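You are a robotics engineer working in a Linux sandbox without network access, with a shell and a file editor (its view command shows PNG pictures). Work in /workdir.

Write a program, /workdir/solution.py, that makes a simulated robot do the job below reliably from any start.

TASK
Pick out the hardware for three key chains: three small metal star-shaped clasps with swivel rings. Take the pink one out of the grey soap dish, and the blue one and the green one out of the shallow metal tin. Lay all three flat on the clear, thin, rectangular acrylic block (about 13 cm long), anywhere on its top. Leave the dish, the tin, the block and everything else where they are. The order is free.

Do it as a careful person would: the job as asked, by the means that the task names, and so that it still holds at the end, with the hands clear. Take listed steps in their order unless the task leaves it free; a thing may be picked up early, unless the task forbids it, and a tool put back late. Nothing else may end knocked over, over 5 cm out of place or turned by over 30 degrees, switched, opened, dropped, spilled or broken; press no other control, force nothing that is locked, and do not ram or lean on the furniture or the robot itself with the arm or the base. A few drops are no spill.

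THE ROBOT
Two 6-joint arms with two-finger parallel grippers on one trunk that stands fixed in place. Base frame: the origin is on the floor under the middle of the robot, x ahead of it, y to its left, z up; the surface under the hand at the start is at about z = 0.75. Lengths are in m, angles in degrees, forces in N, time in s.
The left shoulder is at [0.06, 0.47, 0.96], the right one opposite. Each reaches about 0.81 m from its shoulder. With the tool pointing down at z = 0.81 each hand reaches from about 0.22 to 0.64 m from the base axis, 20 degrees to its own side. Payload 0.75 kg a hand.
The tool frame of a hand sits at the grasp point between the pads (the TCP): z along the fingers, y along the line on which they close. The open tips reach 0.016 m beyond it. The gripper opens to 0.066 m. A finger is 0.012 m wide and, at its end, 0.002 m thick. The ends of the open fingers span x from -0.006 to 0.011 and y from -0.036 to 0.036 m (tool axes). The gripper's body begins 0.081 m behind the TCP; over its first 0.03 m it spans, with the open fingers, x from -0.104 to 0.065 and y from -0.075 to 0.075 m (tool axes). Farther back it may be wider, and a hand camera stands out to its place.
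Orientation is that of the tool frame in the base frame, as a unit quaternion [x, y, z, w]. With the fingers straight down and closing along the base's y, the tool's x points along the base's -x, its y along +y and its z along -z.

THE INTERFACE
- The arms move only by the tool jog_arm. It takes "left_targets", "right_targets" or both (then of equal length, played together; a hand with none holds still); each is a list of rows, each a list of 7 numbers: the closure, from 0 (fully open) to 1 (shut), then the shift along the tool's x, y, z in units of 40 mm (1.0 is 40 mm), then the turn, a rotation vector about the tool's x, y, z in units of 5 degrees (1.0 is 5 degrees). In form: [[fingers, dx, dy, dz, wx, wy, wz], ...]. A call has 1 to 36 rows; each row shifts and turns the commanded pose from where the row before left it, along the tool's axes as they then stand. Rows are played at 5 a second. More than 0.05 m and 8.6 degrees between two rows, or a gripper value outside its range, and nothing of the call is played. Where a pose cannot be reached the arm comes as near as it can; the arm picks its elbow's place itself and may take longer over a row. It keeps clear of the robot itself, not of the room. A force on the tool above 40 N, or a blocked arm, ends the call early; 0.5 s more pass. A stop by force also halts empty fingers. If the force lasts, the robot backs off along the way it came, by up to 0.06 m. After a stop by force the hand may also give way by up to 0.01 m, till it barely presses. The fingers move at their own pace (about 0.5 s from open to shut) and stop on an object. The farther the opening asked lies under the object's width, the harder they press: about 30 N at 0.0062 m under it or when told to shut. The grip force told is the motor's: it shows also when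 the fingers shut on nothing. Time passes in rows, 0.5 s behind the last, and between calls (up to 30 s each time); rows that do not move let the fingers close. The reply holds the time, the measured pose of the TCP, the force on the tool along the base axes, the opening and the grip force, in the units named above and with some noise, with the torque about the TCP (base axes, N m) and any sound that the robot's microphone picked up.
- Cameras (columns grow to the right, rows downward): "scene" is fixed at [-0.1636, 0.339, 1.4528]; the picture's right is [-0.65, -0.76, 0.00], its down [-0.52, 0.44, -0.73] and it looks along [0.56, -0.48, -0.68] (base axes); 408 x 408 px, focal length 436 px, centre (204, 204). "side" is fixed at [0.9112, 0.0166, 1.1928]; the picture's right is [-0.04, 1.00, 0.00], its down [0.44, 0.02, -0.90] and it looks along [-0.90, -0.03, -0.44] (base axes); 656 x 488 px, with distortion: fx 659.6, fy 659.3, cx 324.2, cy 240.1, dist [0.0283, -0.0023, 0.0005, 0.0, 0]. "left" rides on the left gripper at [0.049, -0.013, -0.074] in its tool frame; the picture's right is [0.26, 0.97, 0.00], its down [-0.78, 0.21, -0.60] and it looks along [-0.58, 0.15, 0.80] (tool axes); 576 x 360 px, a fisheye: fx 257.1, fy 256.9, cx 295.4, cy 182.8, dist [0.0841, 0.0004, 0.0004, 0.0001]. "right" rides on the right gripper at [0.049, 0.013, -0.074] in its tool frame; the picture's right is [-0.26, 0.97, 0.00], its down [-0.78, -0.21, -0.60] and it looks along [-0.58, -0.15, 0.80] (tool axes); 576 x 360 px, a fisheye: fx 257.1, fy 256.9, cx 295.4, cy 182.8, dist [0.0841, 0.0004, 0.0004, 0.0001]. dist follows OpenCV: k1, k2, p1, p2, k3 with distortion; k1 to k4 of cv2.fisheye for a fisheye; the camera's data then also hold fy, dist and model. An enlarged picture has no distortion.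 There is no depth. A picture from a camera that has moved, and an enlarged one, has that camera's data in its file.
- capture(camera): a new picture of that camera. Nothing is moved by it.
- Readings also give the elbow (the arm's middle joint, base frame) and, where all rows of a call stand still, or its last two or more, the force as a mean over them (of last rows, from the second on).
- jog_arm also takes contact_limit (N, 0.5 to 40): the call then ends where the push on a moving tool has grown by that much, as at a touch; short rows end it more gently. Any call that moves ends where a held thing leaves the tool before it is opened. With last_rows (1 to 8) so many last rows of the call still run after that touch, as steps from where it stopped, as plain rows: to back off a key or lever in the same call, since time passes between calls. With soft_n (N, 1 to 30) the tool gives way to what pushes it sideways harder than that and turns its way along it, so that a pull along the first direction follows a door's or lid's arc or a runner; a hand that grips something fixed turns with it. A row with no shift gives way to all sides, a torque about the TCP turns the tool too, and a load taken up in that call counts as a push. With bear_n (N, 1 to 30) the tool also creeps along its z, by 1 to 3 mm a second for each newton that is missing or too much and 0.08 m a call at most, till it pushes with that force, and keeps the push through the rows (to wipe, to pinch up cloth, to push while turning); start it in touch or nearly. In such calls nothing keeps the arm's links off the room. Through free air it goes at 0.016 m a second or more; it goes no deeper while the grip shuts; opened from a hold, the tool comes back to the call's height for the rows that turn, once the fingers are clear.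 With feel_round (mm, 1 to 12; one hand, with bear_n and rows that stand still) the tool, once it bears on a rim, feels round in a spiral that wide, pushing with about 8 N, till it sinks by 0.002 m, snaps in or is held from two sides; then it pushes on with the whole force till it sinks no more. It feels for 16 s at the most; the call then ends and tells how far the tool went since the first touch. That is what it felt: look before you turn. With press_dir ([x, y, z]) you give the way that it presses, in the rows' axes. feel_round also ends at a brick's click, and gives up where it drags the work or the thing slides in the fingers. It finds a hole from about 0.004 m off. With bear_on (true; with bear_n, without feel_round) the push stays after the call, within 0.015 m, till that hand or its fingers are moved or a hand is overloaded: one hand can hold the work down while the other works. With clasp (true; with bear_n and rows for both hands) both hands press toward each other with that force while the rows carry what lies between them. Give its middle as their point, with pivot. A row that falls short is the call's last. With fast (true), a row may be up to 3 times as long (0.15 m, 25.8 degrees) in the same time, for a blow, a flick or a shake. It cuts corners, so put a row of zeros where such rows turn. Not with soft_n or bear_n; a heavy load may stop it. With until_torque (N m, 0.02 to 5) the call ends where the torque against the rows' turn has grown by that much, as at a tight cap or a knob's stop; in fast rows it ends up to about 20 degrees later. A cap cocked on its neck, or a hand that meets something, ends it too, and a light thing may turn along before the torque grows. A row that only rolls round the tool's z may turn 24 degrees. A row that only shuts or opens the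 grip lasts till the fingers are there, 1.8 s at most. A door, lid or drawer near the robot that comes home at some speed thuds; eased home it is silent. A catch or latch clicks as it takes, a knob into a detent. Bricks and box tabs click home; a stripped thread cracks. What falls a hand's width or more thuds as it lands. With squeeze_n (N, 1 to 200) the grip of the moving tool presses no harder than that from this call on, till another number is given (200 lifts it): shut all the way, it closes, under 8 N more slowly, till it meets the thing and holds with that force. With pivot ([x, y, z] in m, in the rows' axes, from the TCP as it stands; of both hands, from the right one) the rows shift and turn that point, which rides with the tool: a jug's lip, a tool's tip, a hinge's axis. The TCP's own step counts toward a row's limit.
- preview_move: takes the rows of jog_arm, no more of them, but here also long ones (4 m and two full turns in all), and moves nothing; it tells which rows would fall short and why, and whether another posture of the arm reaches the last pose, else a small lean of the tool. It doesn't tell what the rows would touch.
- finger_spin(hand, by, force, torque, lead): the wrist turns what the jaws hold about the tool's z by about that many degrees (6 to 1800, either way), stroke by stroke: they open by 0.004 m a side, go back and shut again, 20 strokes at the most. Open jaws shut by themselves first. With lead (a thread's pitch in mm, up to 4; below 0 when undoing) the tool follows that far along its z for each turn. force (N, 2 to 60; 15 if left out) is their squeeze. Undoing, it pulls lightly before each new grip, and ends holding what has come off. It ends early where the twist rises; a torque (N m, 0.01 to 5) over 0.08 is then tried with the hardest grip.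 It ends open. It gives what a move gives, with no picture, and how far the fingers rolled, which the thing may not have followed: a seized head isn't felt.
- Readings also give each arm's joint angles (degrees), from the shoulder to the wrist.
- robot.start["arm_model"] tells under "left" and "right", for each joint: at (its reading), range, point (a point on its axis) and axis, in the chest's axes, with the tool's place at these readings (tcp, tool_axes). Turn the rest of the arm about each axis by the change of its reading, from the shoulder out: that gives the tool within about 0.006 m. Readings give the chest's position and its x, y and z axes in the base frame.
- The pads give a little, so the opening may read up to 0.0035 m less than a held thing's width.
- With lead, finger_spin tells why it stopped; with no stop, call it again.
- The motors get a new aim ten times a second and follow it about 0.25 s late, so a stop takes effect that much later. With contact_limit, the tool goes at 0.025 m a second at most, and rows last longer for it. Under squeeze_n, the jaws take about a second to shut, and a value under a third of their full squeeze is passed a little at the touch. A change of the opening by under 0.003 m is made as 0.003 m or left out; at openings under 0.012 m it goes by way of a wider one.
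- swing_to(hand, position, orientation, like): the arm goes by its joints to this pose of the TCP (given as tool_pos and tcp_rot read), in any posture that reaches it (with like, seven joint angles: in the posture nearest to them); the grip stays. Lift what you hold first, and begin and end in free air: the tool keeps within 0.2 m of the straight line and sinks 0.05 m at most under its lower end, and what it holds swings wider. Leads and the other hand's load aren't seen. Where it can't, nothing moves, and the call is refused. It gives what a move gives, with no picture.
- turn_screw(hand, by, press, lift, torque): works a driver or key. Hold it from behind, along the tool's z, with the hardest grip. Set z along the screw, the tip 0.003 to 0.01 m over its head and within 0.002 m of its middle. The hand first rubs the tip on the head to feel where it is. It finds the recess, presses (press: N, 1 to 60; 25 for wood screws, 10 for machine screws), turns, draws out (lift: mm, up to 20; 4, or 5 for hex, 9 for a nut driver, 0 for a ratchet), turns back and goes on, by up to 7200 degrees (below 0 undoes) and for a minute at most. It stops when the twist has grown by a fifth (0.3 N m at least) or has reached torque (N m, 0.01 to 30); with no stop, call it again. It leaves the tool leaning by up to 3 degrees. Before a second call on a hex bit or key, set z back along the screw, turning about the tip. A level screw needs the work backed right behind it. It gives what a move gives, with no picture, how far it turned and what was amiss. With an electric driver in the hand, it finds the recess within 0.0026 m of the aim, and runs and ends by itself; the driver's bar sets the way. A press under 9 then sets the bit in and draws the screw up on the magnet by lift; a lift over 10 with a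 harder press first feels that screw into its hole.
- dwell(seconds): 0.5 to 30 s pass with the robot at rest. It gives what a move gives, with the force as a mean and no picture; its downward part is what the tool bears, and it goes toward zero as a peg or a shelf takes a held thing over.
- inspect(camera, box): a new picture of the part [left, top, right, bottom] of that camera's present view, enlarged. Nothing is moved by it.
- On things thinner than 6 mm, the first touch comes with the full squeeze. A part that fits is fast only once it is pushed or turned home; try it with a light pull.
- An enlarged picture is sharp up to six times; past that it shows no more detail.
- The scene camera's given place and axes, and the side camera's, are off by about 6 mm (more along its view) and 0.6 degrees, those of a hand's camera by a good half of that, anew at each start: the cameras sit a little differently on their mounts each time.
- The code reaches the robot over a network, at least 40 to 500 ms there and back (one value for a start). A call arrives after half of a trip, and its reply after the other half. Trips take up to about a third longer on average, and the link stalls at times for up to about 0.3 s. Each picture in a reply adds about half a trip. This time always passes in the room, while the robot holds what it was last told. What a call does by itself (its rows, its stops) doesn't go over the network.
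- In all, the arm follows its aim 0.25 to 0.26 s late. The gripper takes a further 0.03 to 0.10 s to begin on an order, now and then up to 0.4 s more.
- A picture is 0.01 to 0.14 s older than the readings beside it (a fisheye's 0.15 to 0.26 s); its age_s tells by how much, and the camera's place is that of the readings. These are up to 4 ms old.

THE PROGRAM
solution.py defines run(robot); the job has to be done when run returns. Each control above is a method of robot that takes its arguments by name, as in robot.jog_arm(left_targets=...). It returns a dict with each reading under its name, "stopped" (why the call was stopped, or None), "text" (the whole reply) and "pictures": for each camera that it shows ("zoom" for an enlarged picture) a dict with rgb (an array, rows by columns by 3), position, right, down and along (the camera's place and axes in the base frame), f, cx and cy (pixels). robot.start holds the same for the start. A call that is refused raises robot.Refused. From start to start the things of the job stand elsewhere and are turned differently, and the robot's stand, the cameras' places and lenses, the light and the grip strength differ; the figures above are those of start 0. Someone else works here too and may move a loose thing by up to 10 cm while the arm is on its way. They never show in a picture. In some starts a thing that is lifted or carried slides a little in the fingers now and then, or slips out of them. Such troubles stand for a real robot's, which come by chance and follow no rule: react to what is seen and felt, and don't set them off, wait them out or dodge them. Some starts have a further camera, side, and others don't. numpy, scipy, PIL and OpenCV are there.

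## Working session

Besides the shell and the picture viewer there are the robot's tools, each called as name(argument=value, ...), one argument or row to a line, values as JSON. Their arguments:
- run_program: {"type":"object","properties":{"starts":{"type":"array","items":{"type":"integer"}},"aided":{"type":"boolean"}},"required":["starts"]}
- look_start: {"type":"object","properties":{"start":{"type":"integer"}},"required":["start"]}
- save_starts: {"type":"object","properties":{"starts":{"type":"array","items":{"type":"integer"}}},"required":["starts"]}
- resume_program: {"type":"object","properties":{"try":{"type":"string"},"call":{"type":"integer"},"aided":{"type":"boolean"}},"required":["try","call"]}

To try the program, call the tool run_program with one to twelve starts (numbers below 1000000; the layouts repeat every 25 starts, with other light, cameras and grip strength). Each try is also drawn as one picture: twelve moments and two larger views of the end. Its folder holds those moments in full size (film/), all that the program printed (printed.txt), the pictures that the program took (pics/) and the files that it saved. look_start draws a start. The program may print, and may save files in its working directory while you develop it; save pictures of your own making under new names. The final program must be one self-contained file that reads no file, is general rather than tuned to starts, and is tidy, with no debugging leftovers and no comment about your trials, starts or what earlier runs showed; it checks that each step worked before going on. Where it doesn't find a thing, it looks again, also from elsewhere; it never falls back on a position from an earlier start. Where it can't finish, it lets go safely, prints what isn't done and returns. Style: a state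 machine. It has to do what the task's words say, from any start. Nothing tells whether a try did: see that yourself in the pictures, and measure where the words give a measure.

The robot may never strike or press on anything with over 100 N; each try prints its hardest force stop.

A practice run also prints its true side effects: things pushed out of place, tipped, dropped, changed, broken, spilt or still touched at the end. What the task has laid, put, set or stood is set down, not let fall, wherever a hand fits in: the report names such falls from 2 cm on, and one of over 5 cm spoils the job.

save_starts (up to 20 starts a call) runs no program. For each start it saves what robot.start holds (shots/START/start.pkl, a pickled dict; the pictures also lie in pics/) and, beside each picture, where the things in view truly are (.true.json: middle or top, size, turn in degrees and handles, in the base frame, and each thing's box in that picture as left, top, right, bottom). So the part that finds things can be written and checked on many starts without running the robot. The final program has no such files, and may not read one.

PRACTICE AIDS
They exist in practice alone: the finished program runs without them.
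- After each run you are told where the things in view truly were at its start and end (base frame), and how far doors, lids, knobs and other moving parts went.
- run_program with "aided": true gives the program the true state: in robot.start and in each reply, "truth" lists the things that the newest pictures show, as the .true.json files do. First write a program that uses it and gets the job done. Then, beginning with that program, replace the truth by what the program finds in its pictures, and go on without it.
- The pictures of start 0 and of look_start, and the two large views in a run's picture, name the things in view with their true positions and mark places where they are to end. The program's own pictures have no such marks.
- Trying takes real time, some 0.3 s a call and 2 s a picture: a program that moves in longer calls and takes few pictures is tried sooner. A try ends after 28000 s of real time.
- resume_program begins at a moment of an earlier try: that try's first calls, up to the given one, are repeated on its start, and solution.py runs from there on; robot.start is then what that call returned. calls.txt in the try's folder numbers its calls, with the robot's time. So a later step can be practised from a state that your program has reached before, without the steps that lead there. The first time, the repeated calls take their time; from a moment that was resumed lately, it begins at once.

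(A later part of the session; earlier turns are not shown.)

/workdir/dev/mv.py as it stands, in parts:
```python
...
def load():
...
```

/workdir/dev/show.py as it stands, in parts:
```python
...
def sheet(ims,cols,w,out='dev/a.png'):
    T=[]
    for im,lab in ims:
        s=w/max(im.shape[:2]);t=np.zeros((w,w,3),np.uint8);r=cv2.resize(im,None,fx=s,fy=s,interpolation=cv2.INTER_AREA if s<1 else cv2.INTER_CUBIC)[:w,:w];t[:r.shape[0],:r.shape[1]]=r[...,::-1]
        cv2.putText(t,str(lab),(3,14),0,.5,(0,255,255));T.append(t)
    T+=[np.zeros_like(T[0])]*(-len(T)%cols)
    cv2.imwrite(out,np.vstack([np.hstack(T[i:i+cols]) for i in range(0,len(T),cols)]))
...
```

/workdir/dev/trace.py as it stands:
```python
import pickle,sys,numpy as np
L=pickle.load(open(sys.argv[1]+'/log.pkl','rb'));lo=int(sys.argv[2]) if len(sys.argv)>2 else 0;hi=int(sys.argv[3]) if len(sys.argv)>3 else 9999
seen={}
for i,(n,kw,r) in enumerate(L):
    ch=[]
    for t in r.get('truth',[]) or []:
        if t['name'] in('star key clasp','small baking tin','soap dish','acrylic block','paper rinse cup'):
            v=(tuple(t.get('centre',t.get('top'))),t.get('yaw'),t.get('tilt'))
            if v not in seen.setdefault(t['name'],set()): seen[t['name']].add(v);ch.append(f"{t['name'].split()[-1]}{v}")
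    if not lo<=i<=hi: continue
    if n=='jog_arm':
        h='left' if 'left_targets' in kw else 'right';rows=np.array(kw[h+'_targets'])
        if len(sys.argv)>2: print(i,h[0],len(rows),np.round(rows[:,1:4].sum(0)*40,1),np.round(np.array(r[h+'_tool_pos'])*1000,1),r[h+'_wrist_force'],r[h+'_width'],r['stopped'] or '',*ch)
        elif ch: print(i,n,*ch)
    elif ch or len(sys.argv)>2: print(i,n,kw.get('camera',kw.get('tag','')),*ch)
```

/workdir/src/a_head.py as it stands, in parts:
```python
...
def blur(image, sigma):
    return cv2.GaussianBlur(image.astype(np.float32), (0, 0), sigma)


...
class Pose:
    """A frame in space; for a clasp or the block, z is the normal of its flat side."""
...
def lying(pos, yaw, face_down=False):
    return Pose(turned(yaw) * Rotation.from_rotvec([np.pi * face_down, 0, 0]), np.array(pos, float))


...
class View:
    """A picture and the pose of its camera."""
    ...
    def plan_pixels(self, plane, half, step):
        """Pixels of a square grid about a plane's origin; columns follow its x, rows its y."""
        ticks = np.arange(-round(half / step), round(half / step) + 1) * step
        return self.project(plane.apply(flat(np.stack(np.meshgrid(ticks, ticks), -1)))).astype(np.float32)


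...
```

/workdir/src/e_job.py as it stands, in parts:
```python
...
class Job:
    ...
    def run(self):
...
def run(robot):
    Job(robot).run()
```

run_program(
  starts=[0,10],
  aided=true,
)

```text
start 0: the program ran to its end; ended at 345 s after 261 calls; force stops 0; side effects: none; picture: runs/008_start0/film.png
truly, at the start (base frame, m): star key clasp middle [0.338, -0.219, 0.761], turned -95.0 degrees; acrylic block top [0.301, -0.06, 0.759], turned -87.0 degrees; star key clasp middle [0.371, 0.146, 0.756], turned -90.0 degrees; star key clasp middle [0.37, 0.196, 0.756], turned -90.0 degrees; green clasp gate middle [0.363, 0.187, 0.756], turned to -0.0 degrees (shut 0.0, open 28.0); green swivel ring middle [0.383, 0.173, 0.756], turned to 0.0 degrees (shut 0.0, open 360.0); blue swivel ring middle [0.377, 0.158, 0.756], turned to -0.0 degrees (shut 0.0, open 360.0); small baking tin middle [0.37, 0.17, 0.757], turned -90.0 degrees; blue clasp gate middle [0.365, 0.151, 0.756], turned to -0.0 degrees (shut 0.0, open 28.0); bottle cap middle [0.562, 0.096, 0.841], turned -43.0 degrees; paper cup middle [0.552, 0.168, 0.806], turned -90.0 degrees; thick paintbrush middle [0.481, -0.033, 0.845], turned 124.0 degrees; soap dish middle [0.34, -0.22, 0.762], turned 0.0 degrees; pink swivel ring middle [0.348, -0.242, 0.761], turned to 2.8 degrees (shut 0.0, open 360.0); thin paintbrush middle [0.485, -0.007, 0.826], turned 154.0 degrees; medium paintbrush middle [0.487, -0.018, 0.832], turned 127.0 degrees
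truly, at the end (base frame, m): star key clasp middle [0.299, -0.091, 0.761], turned -69.0 degrees; acrylic block top [0.306, -0.061, 0.759], turned -87.0 degrees; star key clasp middle [0.299, -0.059, 0.761], turned -161.0 degrees; star key clasp middle [0.296, -0.02, 0.761], turned -66.0 degrees; unpainted bear middle [0.321, 0.41, 0.754], turned -75.0 degrees; unpainted bear middle [0.301, 0.48, 0.754], turned -110.0 degrees; unpainted heart middle [0.384, 0.45, 0.754], turned -80.0 degrees; soap dish middle [0.343, -0.217, 0.762], turned 0.0 degrees; unpainted heart middle [0.399, 0.515, 0.754], turned -125.0 degrees; acrylic clay roller middle [0.36, 0.593, 0.762], turned -87.0 degrees; silicone clay shaper middle [0.51, 0.455, 0.753], turned 7.0 degrees; small baking tin middle [0.363, 0.17, 0.757], turned -90.0 degrees; varnish brush middle [0.54, 0.41, 0.754], turned -10.0 degrees; ink pad lid middle [0.568, -0.39, 0.763], turned to -0.0 degrees (shut 0.0, open 170.0); clay cat charm middle [0.41, -0.14, 0.757], turned -90.0 degrees; ink pad middle [0.57, -0.39, 0.755], turned -82.0 degrees
truly, parts that move: green clasp gate turns from 0 (shut) to 28 (open) degrees: -0 at the start, -0 to -0 on the way, -0 at the end; green swivel ring turns from 0 (shut) to 360 (open) degrees: 0 at the start, -0.2 to 0 on the way, -0.2 at the end; blue swivel ring turns from 0 (shut) to 360 (open) degrees: -0 at the start, -0 to -0 on the way, 0 at the end; blue clasp gate turns from 0 (shut) to 28 (open) degrees: -0 at the start, -0 to 3 on the way, -0 at the end; pink swivel ring turns from 0 (shut) to 360 (open) degrees: 2.8 at the start, -0.1 to 3 on the way, -0.1 at the end; pliers handle turns from 0 (shut) to 34 (open) degrees: -0 at the start, -0 to -0 on the way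, -0 at the end; yellow swivel ring turns from -100 (shut) to 100 (open) degrees: -0 at the start, -0 to -0 on the way, -0 at the end; case snap tab turns from 0 (shut) to 25 (open) degrees: -0 at the start, -0 to -0 on the way, -0 at the end
fingers left [-3.5  2.7  1.6] 0.7855082 0.0
fingers right [ 1.3  0.7 -6.7] 0.70819485 -0.3490658503988659
search green [0.32  0.18  0.758] 0.92 [358.  190.3 750.8]
search, green clasp: the clasp did not keep still
search green [0.34795148 0.21821353 0.758     ] 0.95 [339.5 208.9 752.7]
grip green skew [ 3.2 -2.9 -3.4] yaw -99 miss [ 0.2  1.4 -2.2]
held 0.0253 [-0.3 -0.3 -2.7] [ 1. -0.]
place [-43.7  -8.    0. ] 352 yaw -95 lean 0 shift 0.0
find_block, green clasp: the left arm was stopped: it cannot get there
search green [ 0.29258524 -0.01593406  0.758     ] 0.94 [284.  -25.5 757.8]
search blue [0.32  0.18  0.758] 0.93 [367.5 146.6 754.3]
grip blue skew [ 2.4 -3.2 -3.2] yaw -107 miss [ 1.  -1.5  0.4]
held 0.0198 [ 2.6 -0.1 -0. ] [ 2. -1.]
place [ -5.  -11.8   0. ] 288 yaw -159 lean 0 shift 0.0
find_block, blue clasp: the left arm was stopped: it cannot get there
search blue [ 0.29432378 -0.05430815  0.758     ] 0.93 [295.3 -63.1 759.7]
search pink [0.32  0.18  0.758] 0.16 [239.9 243.3 757.8]
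search pink [ 0.32  -0.18   0.758] 0.9 [ 338.4 -221.2  759.5]
grip pink skew [-1.3 -1.6  6.9] yaw 62 miss [ 0.5 -0.2 -0.9]
lift, pink clasp: the right arm was stopped: stopped in row 1 (right hand): the held thing left the tool; the commanded pose is now the measured one
search pink [ 0.33963783 -0.22187579  0.758     ] 0.93 [ 341.4 -217.5  760.2]
carry, pink clasp: the clasp is not in the fingers
search pink [ 0.29874959 -0.09714445  0.758     ] 0.73 [ 346.7 -220.8  760. ]
grip pink skew [-1.4 -1.9  6.5] yaw 71 miss [ 0.2 -0.1 -1.9]
held 0.025 [ 1.8 -0.2 -0.9] [1. 1.]
place [32.  -8.2  0. ] 168 yaw 81 lean 0 shift 0.0
All three clasps lie on the block.

start 10: the program ran to its end; ended at 315 s after 226 calls; force stops 0; side effects: none; picture: runs/008_start10/film.png
truly, at the start (base frame, m): star key clasp middle [0.338, -0.219, 0.761], turned -95.0 degrees; acrylic block top [0.303, -0.079, 0.759], turned 93.0 degrees; star key clasp middle [0.371, 0.146, 0.756], turned -90.0 degrees; star key clasp middle [0.37, 0.196, 0.756], turned -90.0 degrees; green swivel ring middle [0.383, 0.173, 0.756], turned to 0.0 degrees (shut 0.0, open 360.0); blue swivel ring middle [0.377, 0.158, 0.756], turned to -0.0 degrees (shut 0.0, open 360.0); blue clasp gate middle [0.365, 0.151, 0.756], turned to -0.0 degrees (shut 0.0, open 28.0); green clasp gate middle [0.363, 0.187, 0.756], turned to -0.0 degrees (shut 0.0, open 28.0); small baking tin middle [0.37, 0.17, 0.757], turned -90.0 degrees; bottle cap middle [0.562, 0.096, 0.841], turned -43.0 degrees; paper cup middle [0.552, 0.168, 0.806], turned -90.0 degrees; thin paintbrush middle [0.485, -0.006, 0.826], turned 154.0 degrees; medium paintbrush middle [0.487, -0.017, 0.832], turned 127.0 degrees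; thick paintbrush middle [0.481, -0.033, 0.845], turned 124.0 degrees; paper rinse cup middle [0.469, -0.008, 0.806], turned -90.0 degrees; crumpled tissue middle [0.493, 0.061, 0.757]
truly, at the end (base frame, m): star key clasp middle [0.306, -0.116, 0.761], turned -64.0 degrees; acrylic block top [0.304, -0.075, 0.759], turned 93.0 degrees; star key clasp middle [0.375, 0.144, 0.756], turned -90.0 degrees; star key clasp middle [0.3, -0.039, 0.761], turned -64.0 degrees; unpainted bear middle [0.321, 0.41, 0.754], turned -75.0 degrees; unpainted bear middle [0.301, 0.48, 0.754], turned -110.0 degrees; unpainted heart middle [0.384, 0.45, 0.754], turned -80.0 degrees; soap dish middle [0.34, -0.215, 0.762], turned 0.0 degrees; unpainted heart middle [0.399, 0.516, 0.754], turned -125.0 degrees; acrylic clay roller middle [0.36, 0.593, 0.762], turned -87.0 degrees; small baking tin middle [0.375, 0.168, 0.757], turned -90.0 degrees; silicone clay shaper middle [0.51, 0.455, 0.753], turned 7.0 degrees; blue swivel ring middle [0.382, 0.157, 0.756], turned to -0.0 degrees (shut 0.0, open 360.0); blue clasp gate middle [0.37, 0.149, 0.756], turned to -0.0 degrees (shut 0.0, open 28.0); pink swivel ring middle [0.327, -0.131, 0.761], turned to 2.9 degrees (shut 0.0, open 360.0); varnish brush middle [0.54, 0.41, 0.754], turned -10.0 degrees
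truly, parts that move: green swivel ring turns from 0 (shut) to 360 (open) degrees: 0 at the start, 0 to 0 on the way, 0 at the end; blue swivel ring turns from 0 (shut) to 360 (open) degrees: -0 at the start, -0 to -0 on the way, -0 at the end; blue clasp gate turns from 0 (shut) to 28 (open) degrees: -0 at the start, -0 to -0 on the way, -0 at the end; green clasp gate turns from 0 (shut) to 28 (open) degrees: -0 at the start, -0 to -0 on the way, -0 at the end; pink swivel ring turns from 0 (shut) to 360 (open) degrees: 2.8 at the start, 2.8 to 2.9 on the way, 2.9 at the end; pink clasp gate turns from 0 (shut) to 28 (open) degrees: -0 at the start, -0 to -0 on the way, -0 at the end; pliers handle turns from 0 (shut) to 34 (open) degrees: -0 at the start, -0 to -0 on the way, -0 at the end; yellow swivel ring turns from -100 (shut) to 100 (open) degrees: -0 at the start, -0 to -0 on the way, -0 at the end
fingers left [ 3.5 -1.2 -5.8] 0.77694416 0.0
fingers right [ 3.7  0.1 -0.4] 0.67200315 -1.0471975511965976
search green [0.32  0.18  0.758] 0.91 [381.7 208.9 753.7]
grip green skew [-3.7  1.2  2.5] yaw -115 miss [ 1.5 -2.5 -0.6]
held 0.0253 [ 2.  -0.3 -2.7] [-0.  0.]
place [40.8  8.1  0. ] 176 yaw -91 lean 0 shift 0.0
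find_block, green clasp: the left arm was stopped: it cannot get there
search green [ 0.29527879 -0.03702531  0.758     ] 0.95 [282.8 -20.4 758.9]
search blue [0.32  0.18  0.758] 0.91 [381.9 145.6 750.3]
find_block, blue clasp: the left arm was stopped: it cannot get there
search blue [0.37840036 0.14636497 0.758     ] 0.94 [378.4 145.  751.8]
find_block, blue clasp: the left arm was stopped: it cannot get there
search blue [0.37686969 0.14470943 0.758     ] 0.94 [378.3 145.1 752. ]
find_block, blue clasp: the left arm was stopped: it cannot get there
search blue [0.37675888 0.14489825 0.758     ] 0.94 [378.3 145.1 751.4]
find_block, blue clasp: the left arm was stopped: it cannot get there
search blue [0.37661872 0.14477799 0.758     ] 0.94 [378.3 145.  752. ]
find_block, blue clasp: the left arm was stopped: it cannot get there
search blue [0.37679661 0.14474389 0.758     ] 0.94 [378.4 145.2 752. ]
find_block, blue clasp: the left arm was stopped: it cannot get there
search blue [0.37690176 0.14482001 0.758     ] 0.94 [378.4 144.9 752.5]
find_block, blue clasp: the left arm was stopped: it cannot get there
search pink [0.32  0.18  0.758] 0.37 [362.8  73.7 763.1]
search pink [ 0.32  -0.18   0.758] 0.91 [ 340.5 -212.9  762.6]
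grip pink skew [-3.9  0.3  0.9] yaw 61 miss [-1.3  0.2 -1.1]
held 0.0253 [-0.7 -0.  -0.9] [1. 1.]
place [-35.9   8.2   0. ] 0 yaw 93 lean 0 shift 0.0
search green [ 0.28115277 -0.03640287  0.758     ] 0.95 [280.6 -36.3 760.5]
grip green skew [-3.6 -2.   0.4] yaw 83 miss [-1.5 -1.2 -1. ]
held 0.0253 [-1.3 -0.1 -1. ] [-0.  1.]
place [42.1  8.1  0. ] 0 yaw 92 lean 0 shift 4.7
Not on the block: blue
```

```bash
cd /workdir; python3 dev/trace.py runs/008_start0 | tail -42 | head -22;  python3 dev/trace.py runs/008_start0 188 206 | cut -c1-200; python3 - <<'E'
import pickle,sys
sys.path.insert(0,'dev');from show import sheet
ims=[]
for run in('runs/008_start0','runs/008_start10'):
    L=pickle.load(open(run+'/log.pkl','rb'))
    for n,kw,r in L:
        if n=='note': ims.append((L[kw['index']][2]['pictures']['zoom']['rgb'],f"{run[-3:]} {kw['index']} {kw['side']}"))
print(len(ims));sheet(ims[:20],5,320)
E
```

```text
140 jog_arm clasp((0.327, 0.025, 0.782), -123.0, 1)
141 jog_arm clasp((0.313, -0.015, 0.78), -133.0, 1)
142 jog_arm clasp((0.301, -0.058, 0.78), -162.0, 2)
146 jog_arm clasp((0.297, -0.058, 0.777), -162.0, 2)
147 jog_arm clasp((0.297, -0.059, 0.774), -162.0, 2)
148 jog_arm clasp((0.296, -0.058, 0.77), -162.0, 2)
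149 jog_arm clasp((0.295, -0.056, 0.763), -162.0, 1)
150 jog_arm clasp((0.295, -0.057, 0.761), -162.0, 0)
151 jog_arm clasp((0.295, -0.058, 0.761), -162.0, 0)
152 jog_arm clasp((0.296, -0.058, 0.761), -162.0, 0)
153 jog_arm block((0.302, -0.061, 0.759), -87.0, None) clasp((0.296, -0.059, 0.761), -162.0, 0) clasp((0.293, -0.021, 0.761), -66.0, 0) block((0.302, -0.061, 0.754), -87.0, 0)
154 jog_arm clasp((0.296, -0.06, 0.761), -162.0, 0)
196 jog_arm clasp((0.339, -0.218, 0.761), -95.0, 1)
197 jog_arm dish((0.341, -0.22, 0.762), 0.0, 0)
198 inspect right dish((0.341, -0.219, 0.762), 0.0, 0)
199 jog_arm clasp((0.342, -0.218, 0.761), -95.0, 2) dish((0.34, -0.217, 0.762), 0.0, 0)
200 jog_arm clasp((0.344, -0.215, 0.768), -94.0, 7)
201 jog_arm clasp((0.345, -0.214, 0.761), -86.0, 1)
237 jog_arm dish((0.34, -0.216, 0.762), 0.0, 0)
239 jog_arm clasp((0.346, -0.214, 0.761), -80.0, 0) dish((0.343, -0.217, 0.762), 0.0, 0)
240 jog_arm clasp((0.349, -0.212, 0.767), -80.0, 1)
241 jog_arm clasp((0.345, -0.215, 0.786), -80.0, 1)
188 r 1 [-3.  -1.1 -2.4] [ 338.6 -218.7  787.3] [-4.3, -2.9, -3.0] 0.0358 
189 r 2 [0. 0. 0.] [ 339.1 -218.4  787.6] [-3.6, -2.5, -4.2] 0.0358 
190 inspect right
191 r 1 [-0.4 -0.1  5. ] [ 341.7 -217.1  788. ] [-3.6, -3.5, 2.9] 0.0358 
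192 r 1 [2.2 1.  5. ] [ 342.  -216.1  787.1] [-4.6, -3.6, 3.8] 0.0358 
193 r 1 [3.2 0.7 5. ] [ 339.8 -218.3  781.8] [-6.3, -5.4, 3.9] 0.0358 
194 r 1 [0.1 0.2 2.8] [ 338.7 -218.8  778.5] [-5.0, -4.7, 5.8] 0.0358 
195 r 1 [-1.  -0.4  2. ] [ 339.4 -218.   776.7] [-4.1, -3.3, 8.0] 0.0358 
196 r 1 [ 0.1 -0.3  2. ] [ 340.2 -217.4  776.5] [-4.7, -3.1, 9.9] 0.0358  clasp((0.339, -0.218, 0.761), -95.0, 1)
197 r 1 [ 0.  -0.1  2. ] [ 340.5 -217.3  776.4] [-8.8, -6.5, 15.3] 0.0358  dish((0.341, -0.22, 0.762), 0.0, 0)
198 inspect right dish((0.341, -0.219, 0.762), 0.0, 0)
199 r 7 [0. 0. 0.] [ 343.8 -216.8  776.3] [-2.4, -5.8, 12.5] 0.0262  clasp((0.342, -0.218, 0.761), -95.0, 2) dish((0.34, -0.217, 0.762), 0.0, 0)
200 r 2 [-11.1  -1.8 -23.2] [ 345.8 -213.7  783.8] [11.4, 9.5, -6.5] 0.0266  clasp((0.344, -0.215, 0.768), -94.0, 7)
201 r 1 [  2.5   0.2 -18.7] [ 345.3 -213.8  789.6] [-0.3, 0.6, -1.5] 0.0 stopped in row 1 (right hand): the held thing left the tool; the commanded pose is now the measured one clasp((0.345, -0.214, 0
202 r 8 [  -5.7    6.4 -196.2] [ 344.7 -215.   973.3] [0.1, 0.1, -8.6] 0.0 
203 r 11 [31.5  7.2  0.6] [ 314.9 -222.9  979.7] [12.6, 11.9, 2.4] 0.0 
204 inspect right
205 r 9 [ 56.6 155.2   5. ] [275.  -62.5 987.4] [-9.5, -17.2, -5.4] 0.0 
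206 inspect right
20
```

View /workdir/dev/a.png

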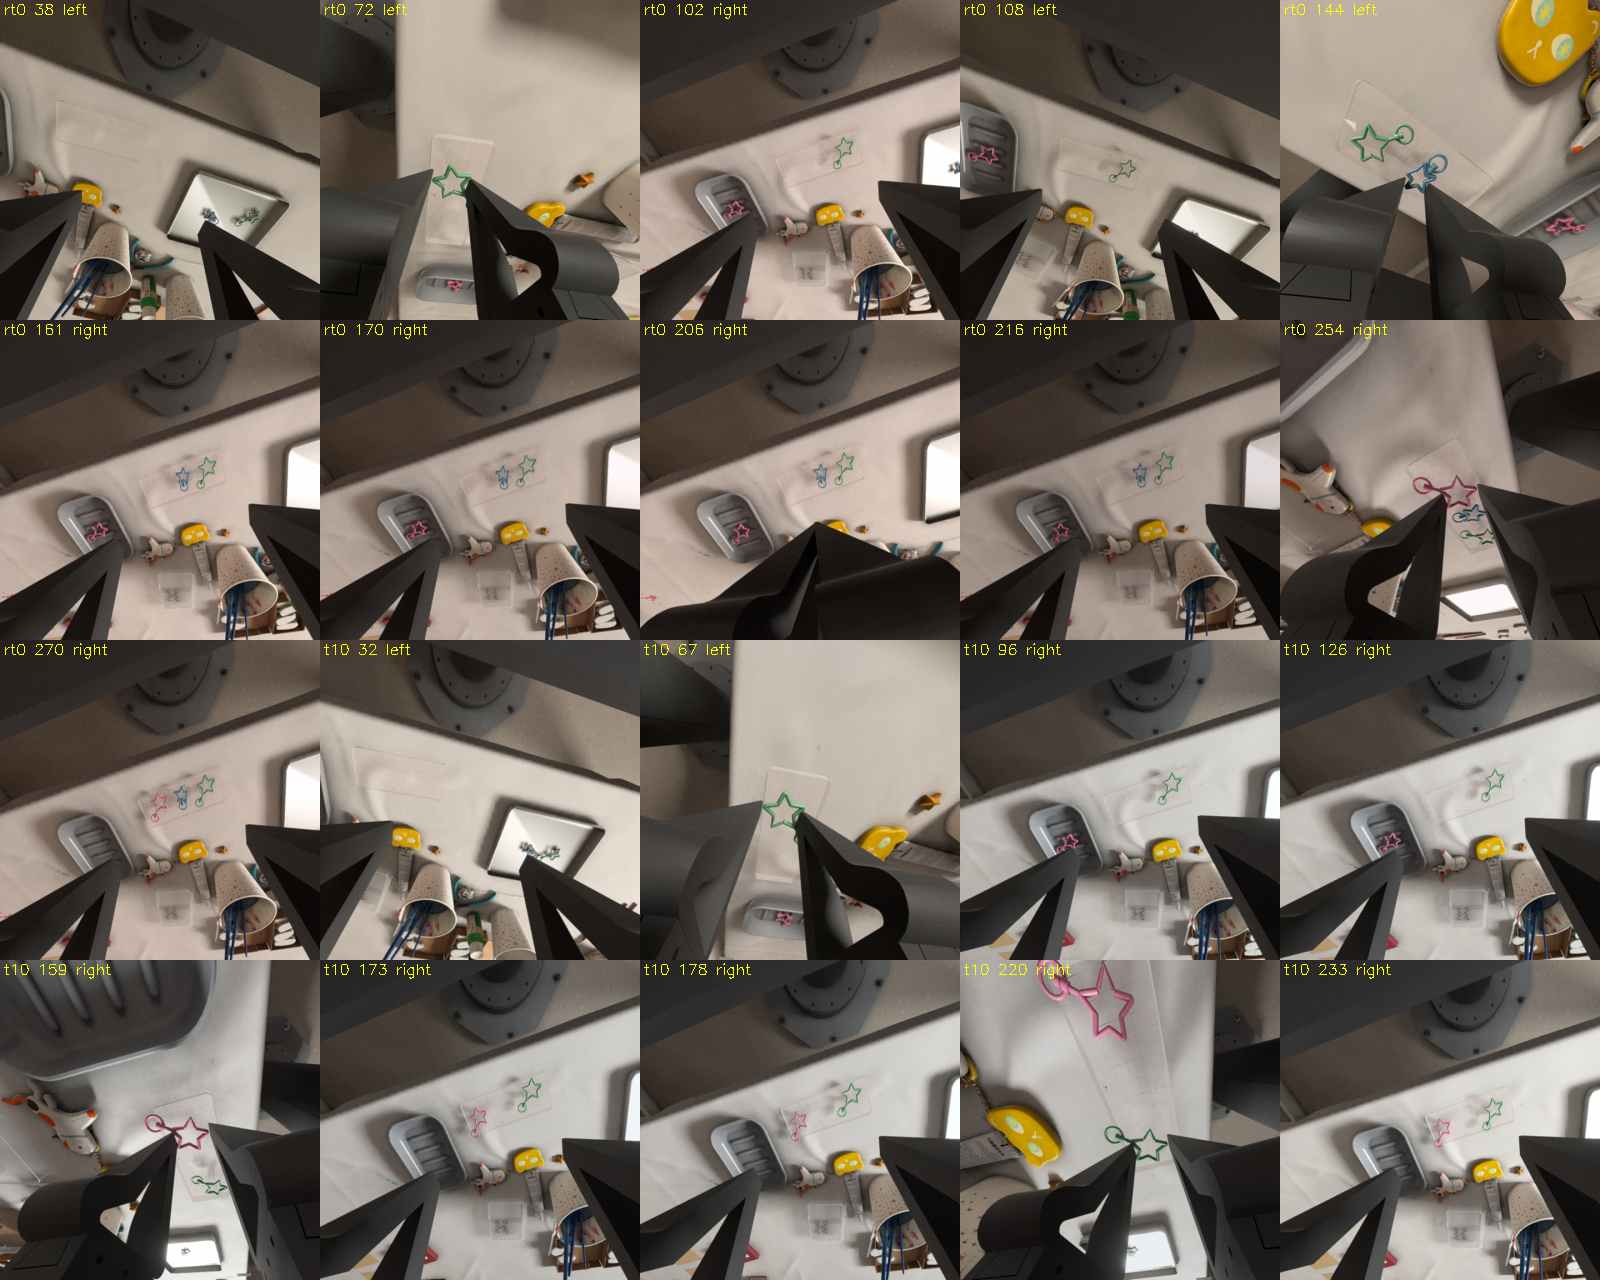

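```bash
cd /workdir; cat > dev/bdata.py <<'E'
import pickle,sys,glob
sys.path.insert(0,'dev');from show import sheet
exec(open('src/a_head.py').read()+open('src/b_clasp.py').read())
def load(pat):
    D=[]
    for run in sorted(glob.glob(pat)):
        L=pickle.load(open(run+'/log.pkl','rb'))
        for n,kw,r in L:
            if n=='note' and kw['tag']=='block':
                v=View(L[kw['index']][2]['pictures']['zoom'],Pose(Rotation.from_quat(kw['cam'][0]),kw['cam'][1]))
                D.append(dict(kw,view=v,name=f"{run[5:]} {kw['index']}",true=lying([*kw['true'][:2],.759],kw['true'][2])))
    return D
if __name__=='__main__':
    D=load('runs/008*');ims=[]
    for k in(0,1,4,9,10,11,15,18):
        d=D[k];v=d['view'];px=v.plan_pixels(d['true'],.09,.0005)
        l=np.log(blur(v.rgb,.8)+10);o=cv2.remap(l,px,None,cv2.INTER_LINEAR)
        c=o[...,0]-o[...,1];c=blur(c,2);c-=np.median(c);y=o.mean(2);hp=y-blur(y,4)
        g=lambda a,s:cv2.cvtColor(np.clip(128+a*s,0,255).astype(np.uint8),cv2.COLOR_GRAY2RGB)
        ims+=[(g(c,4000),d['name']),(g(hp,4000),'')]
    sheet(ims,4,390)
E
python3 dev/bdata.py
```

```text
(no output)
```

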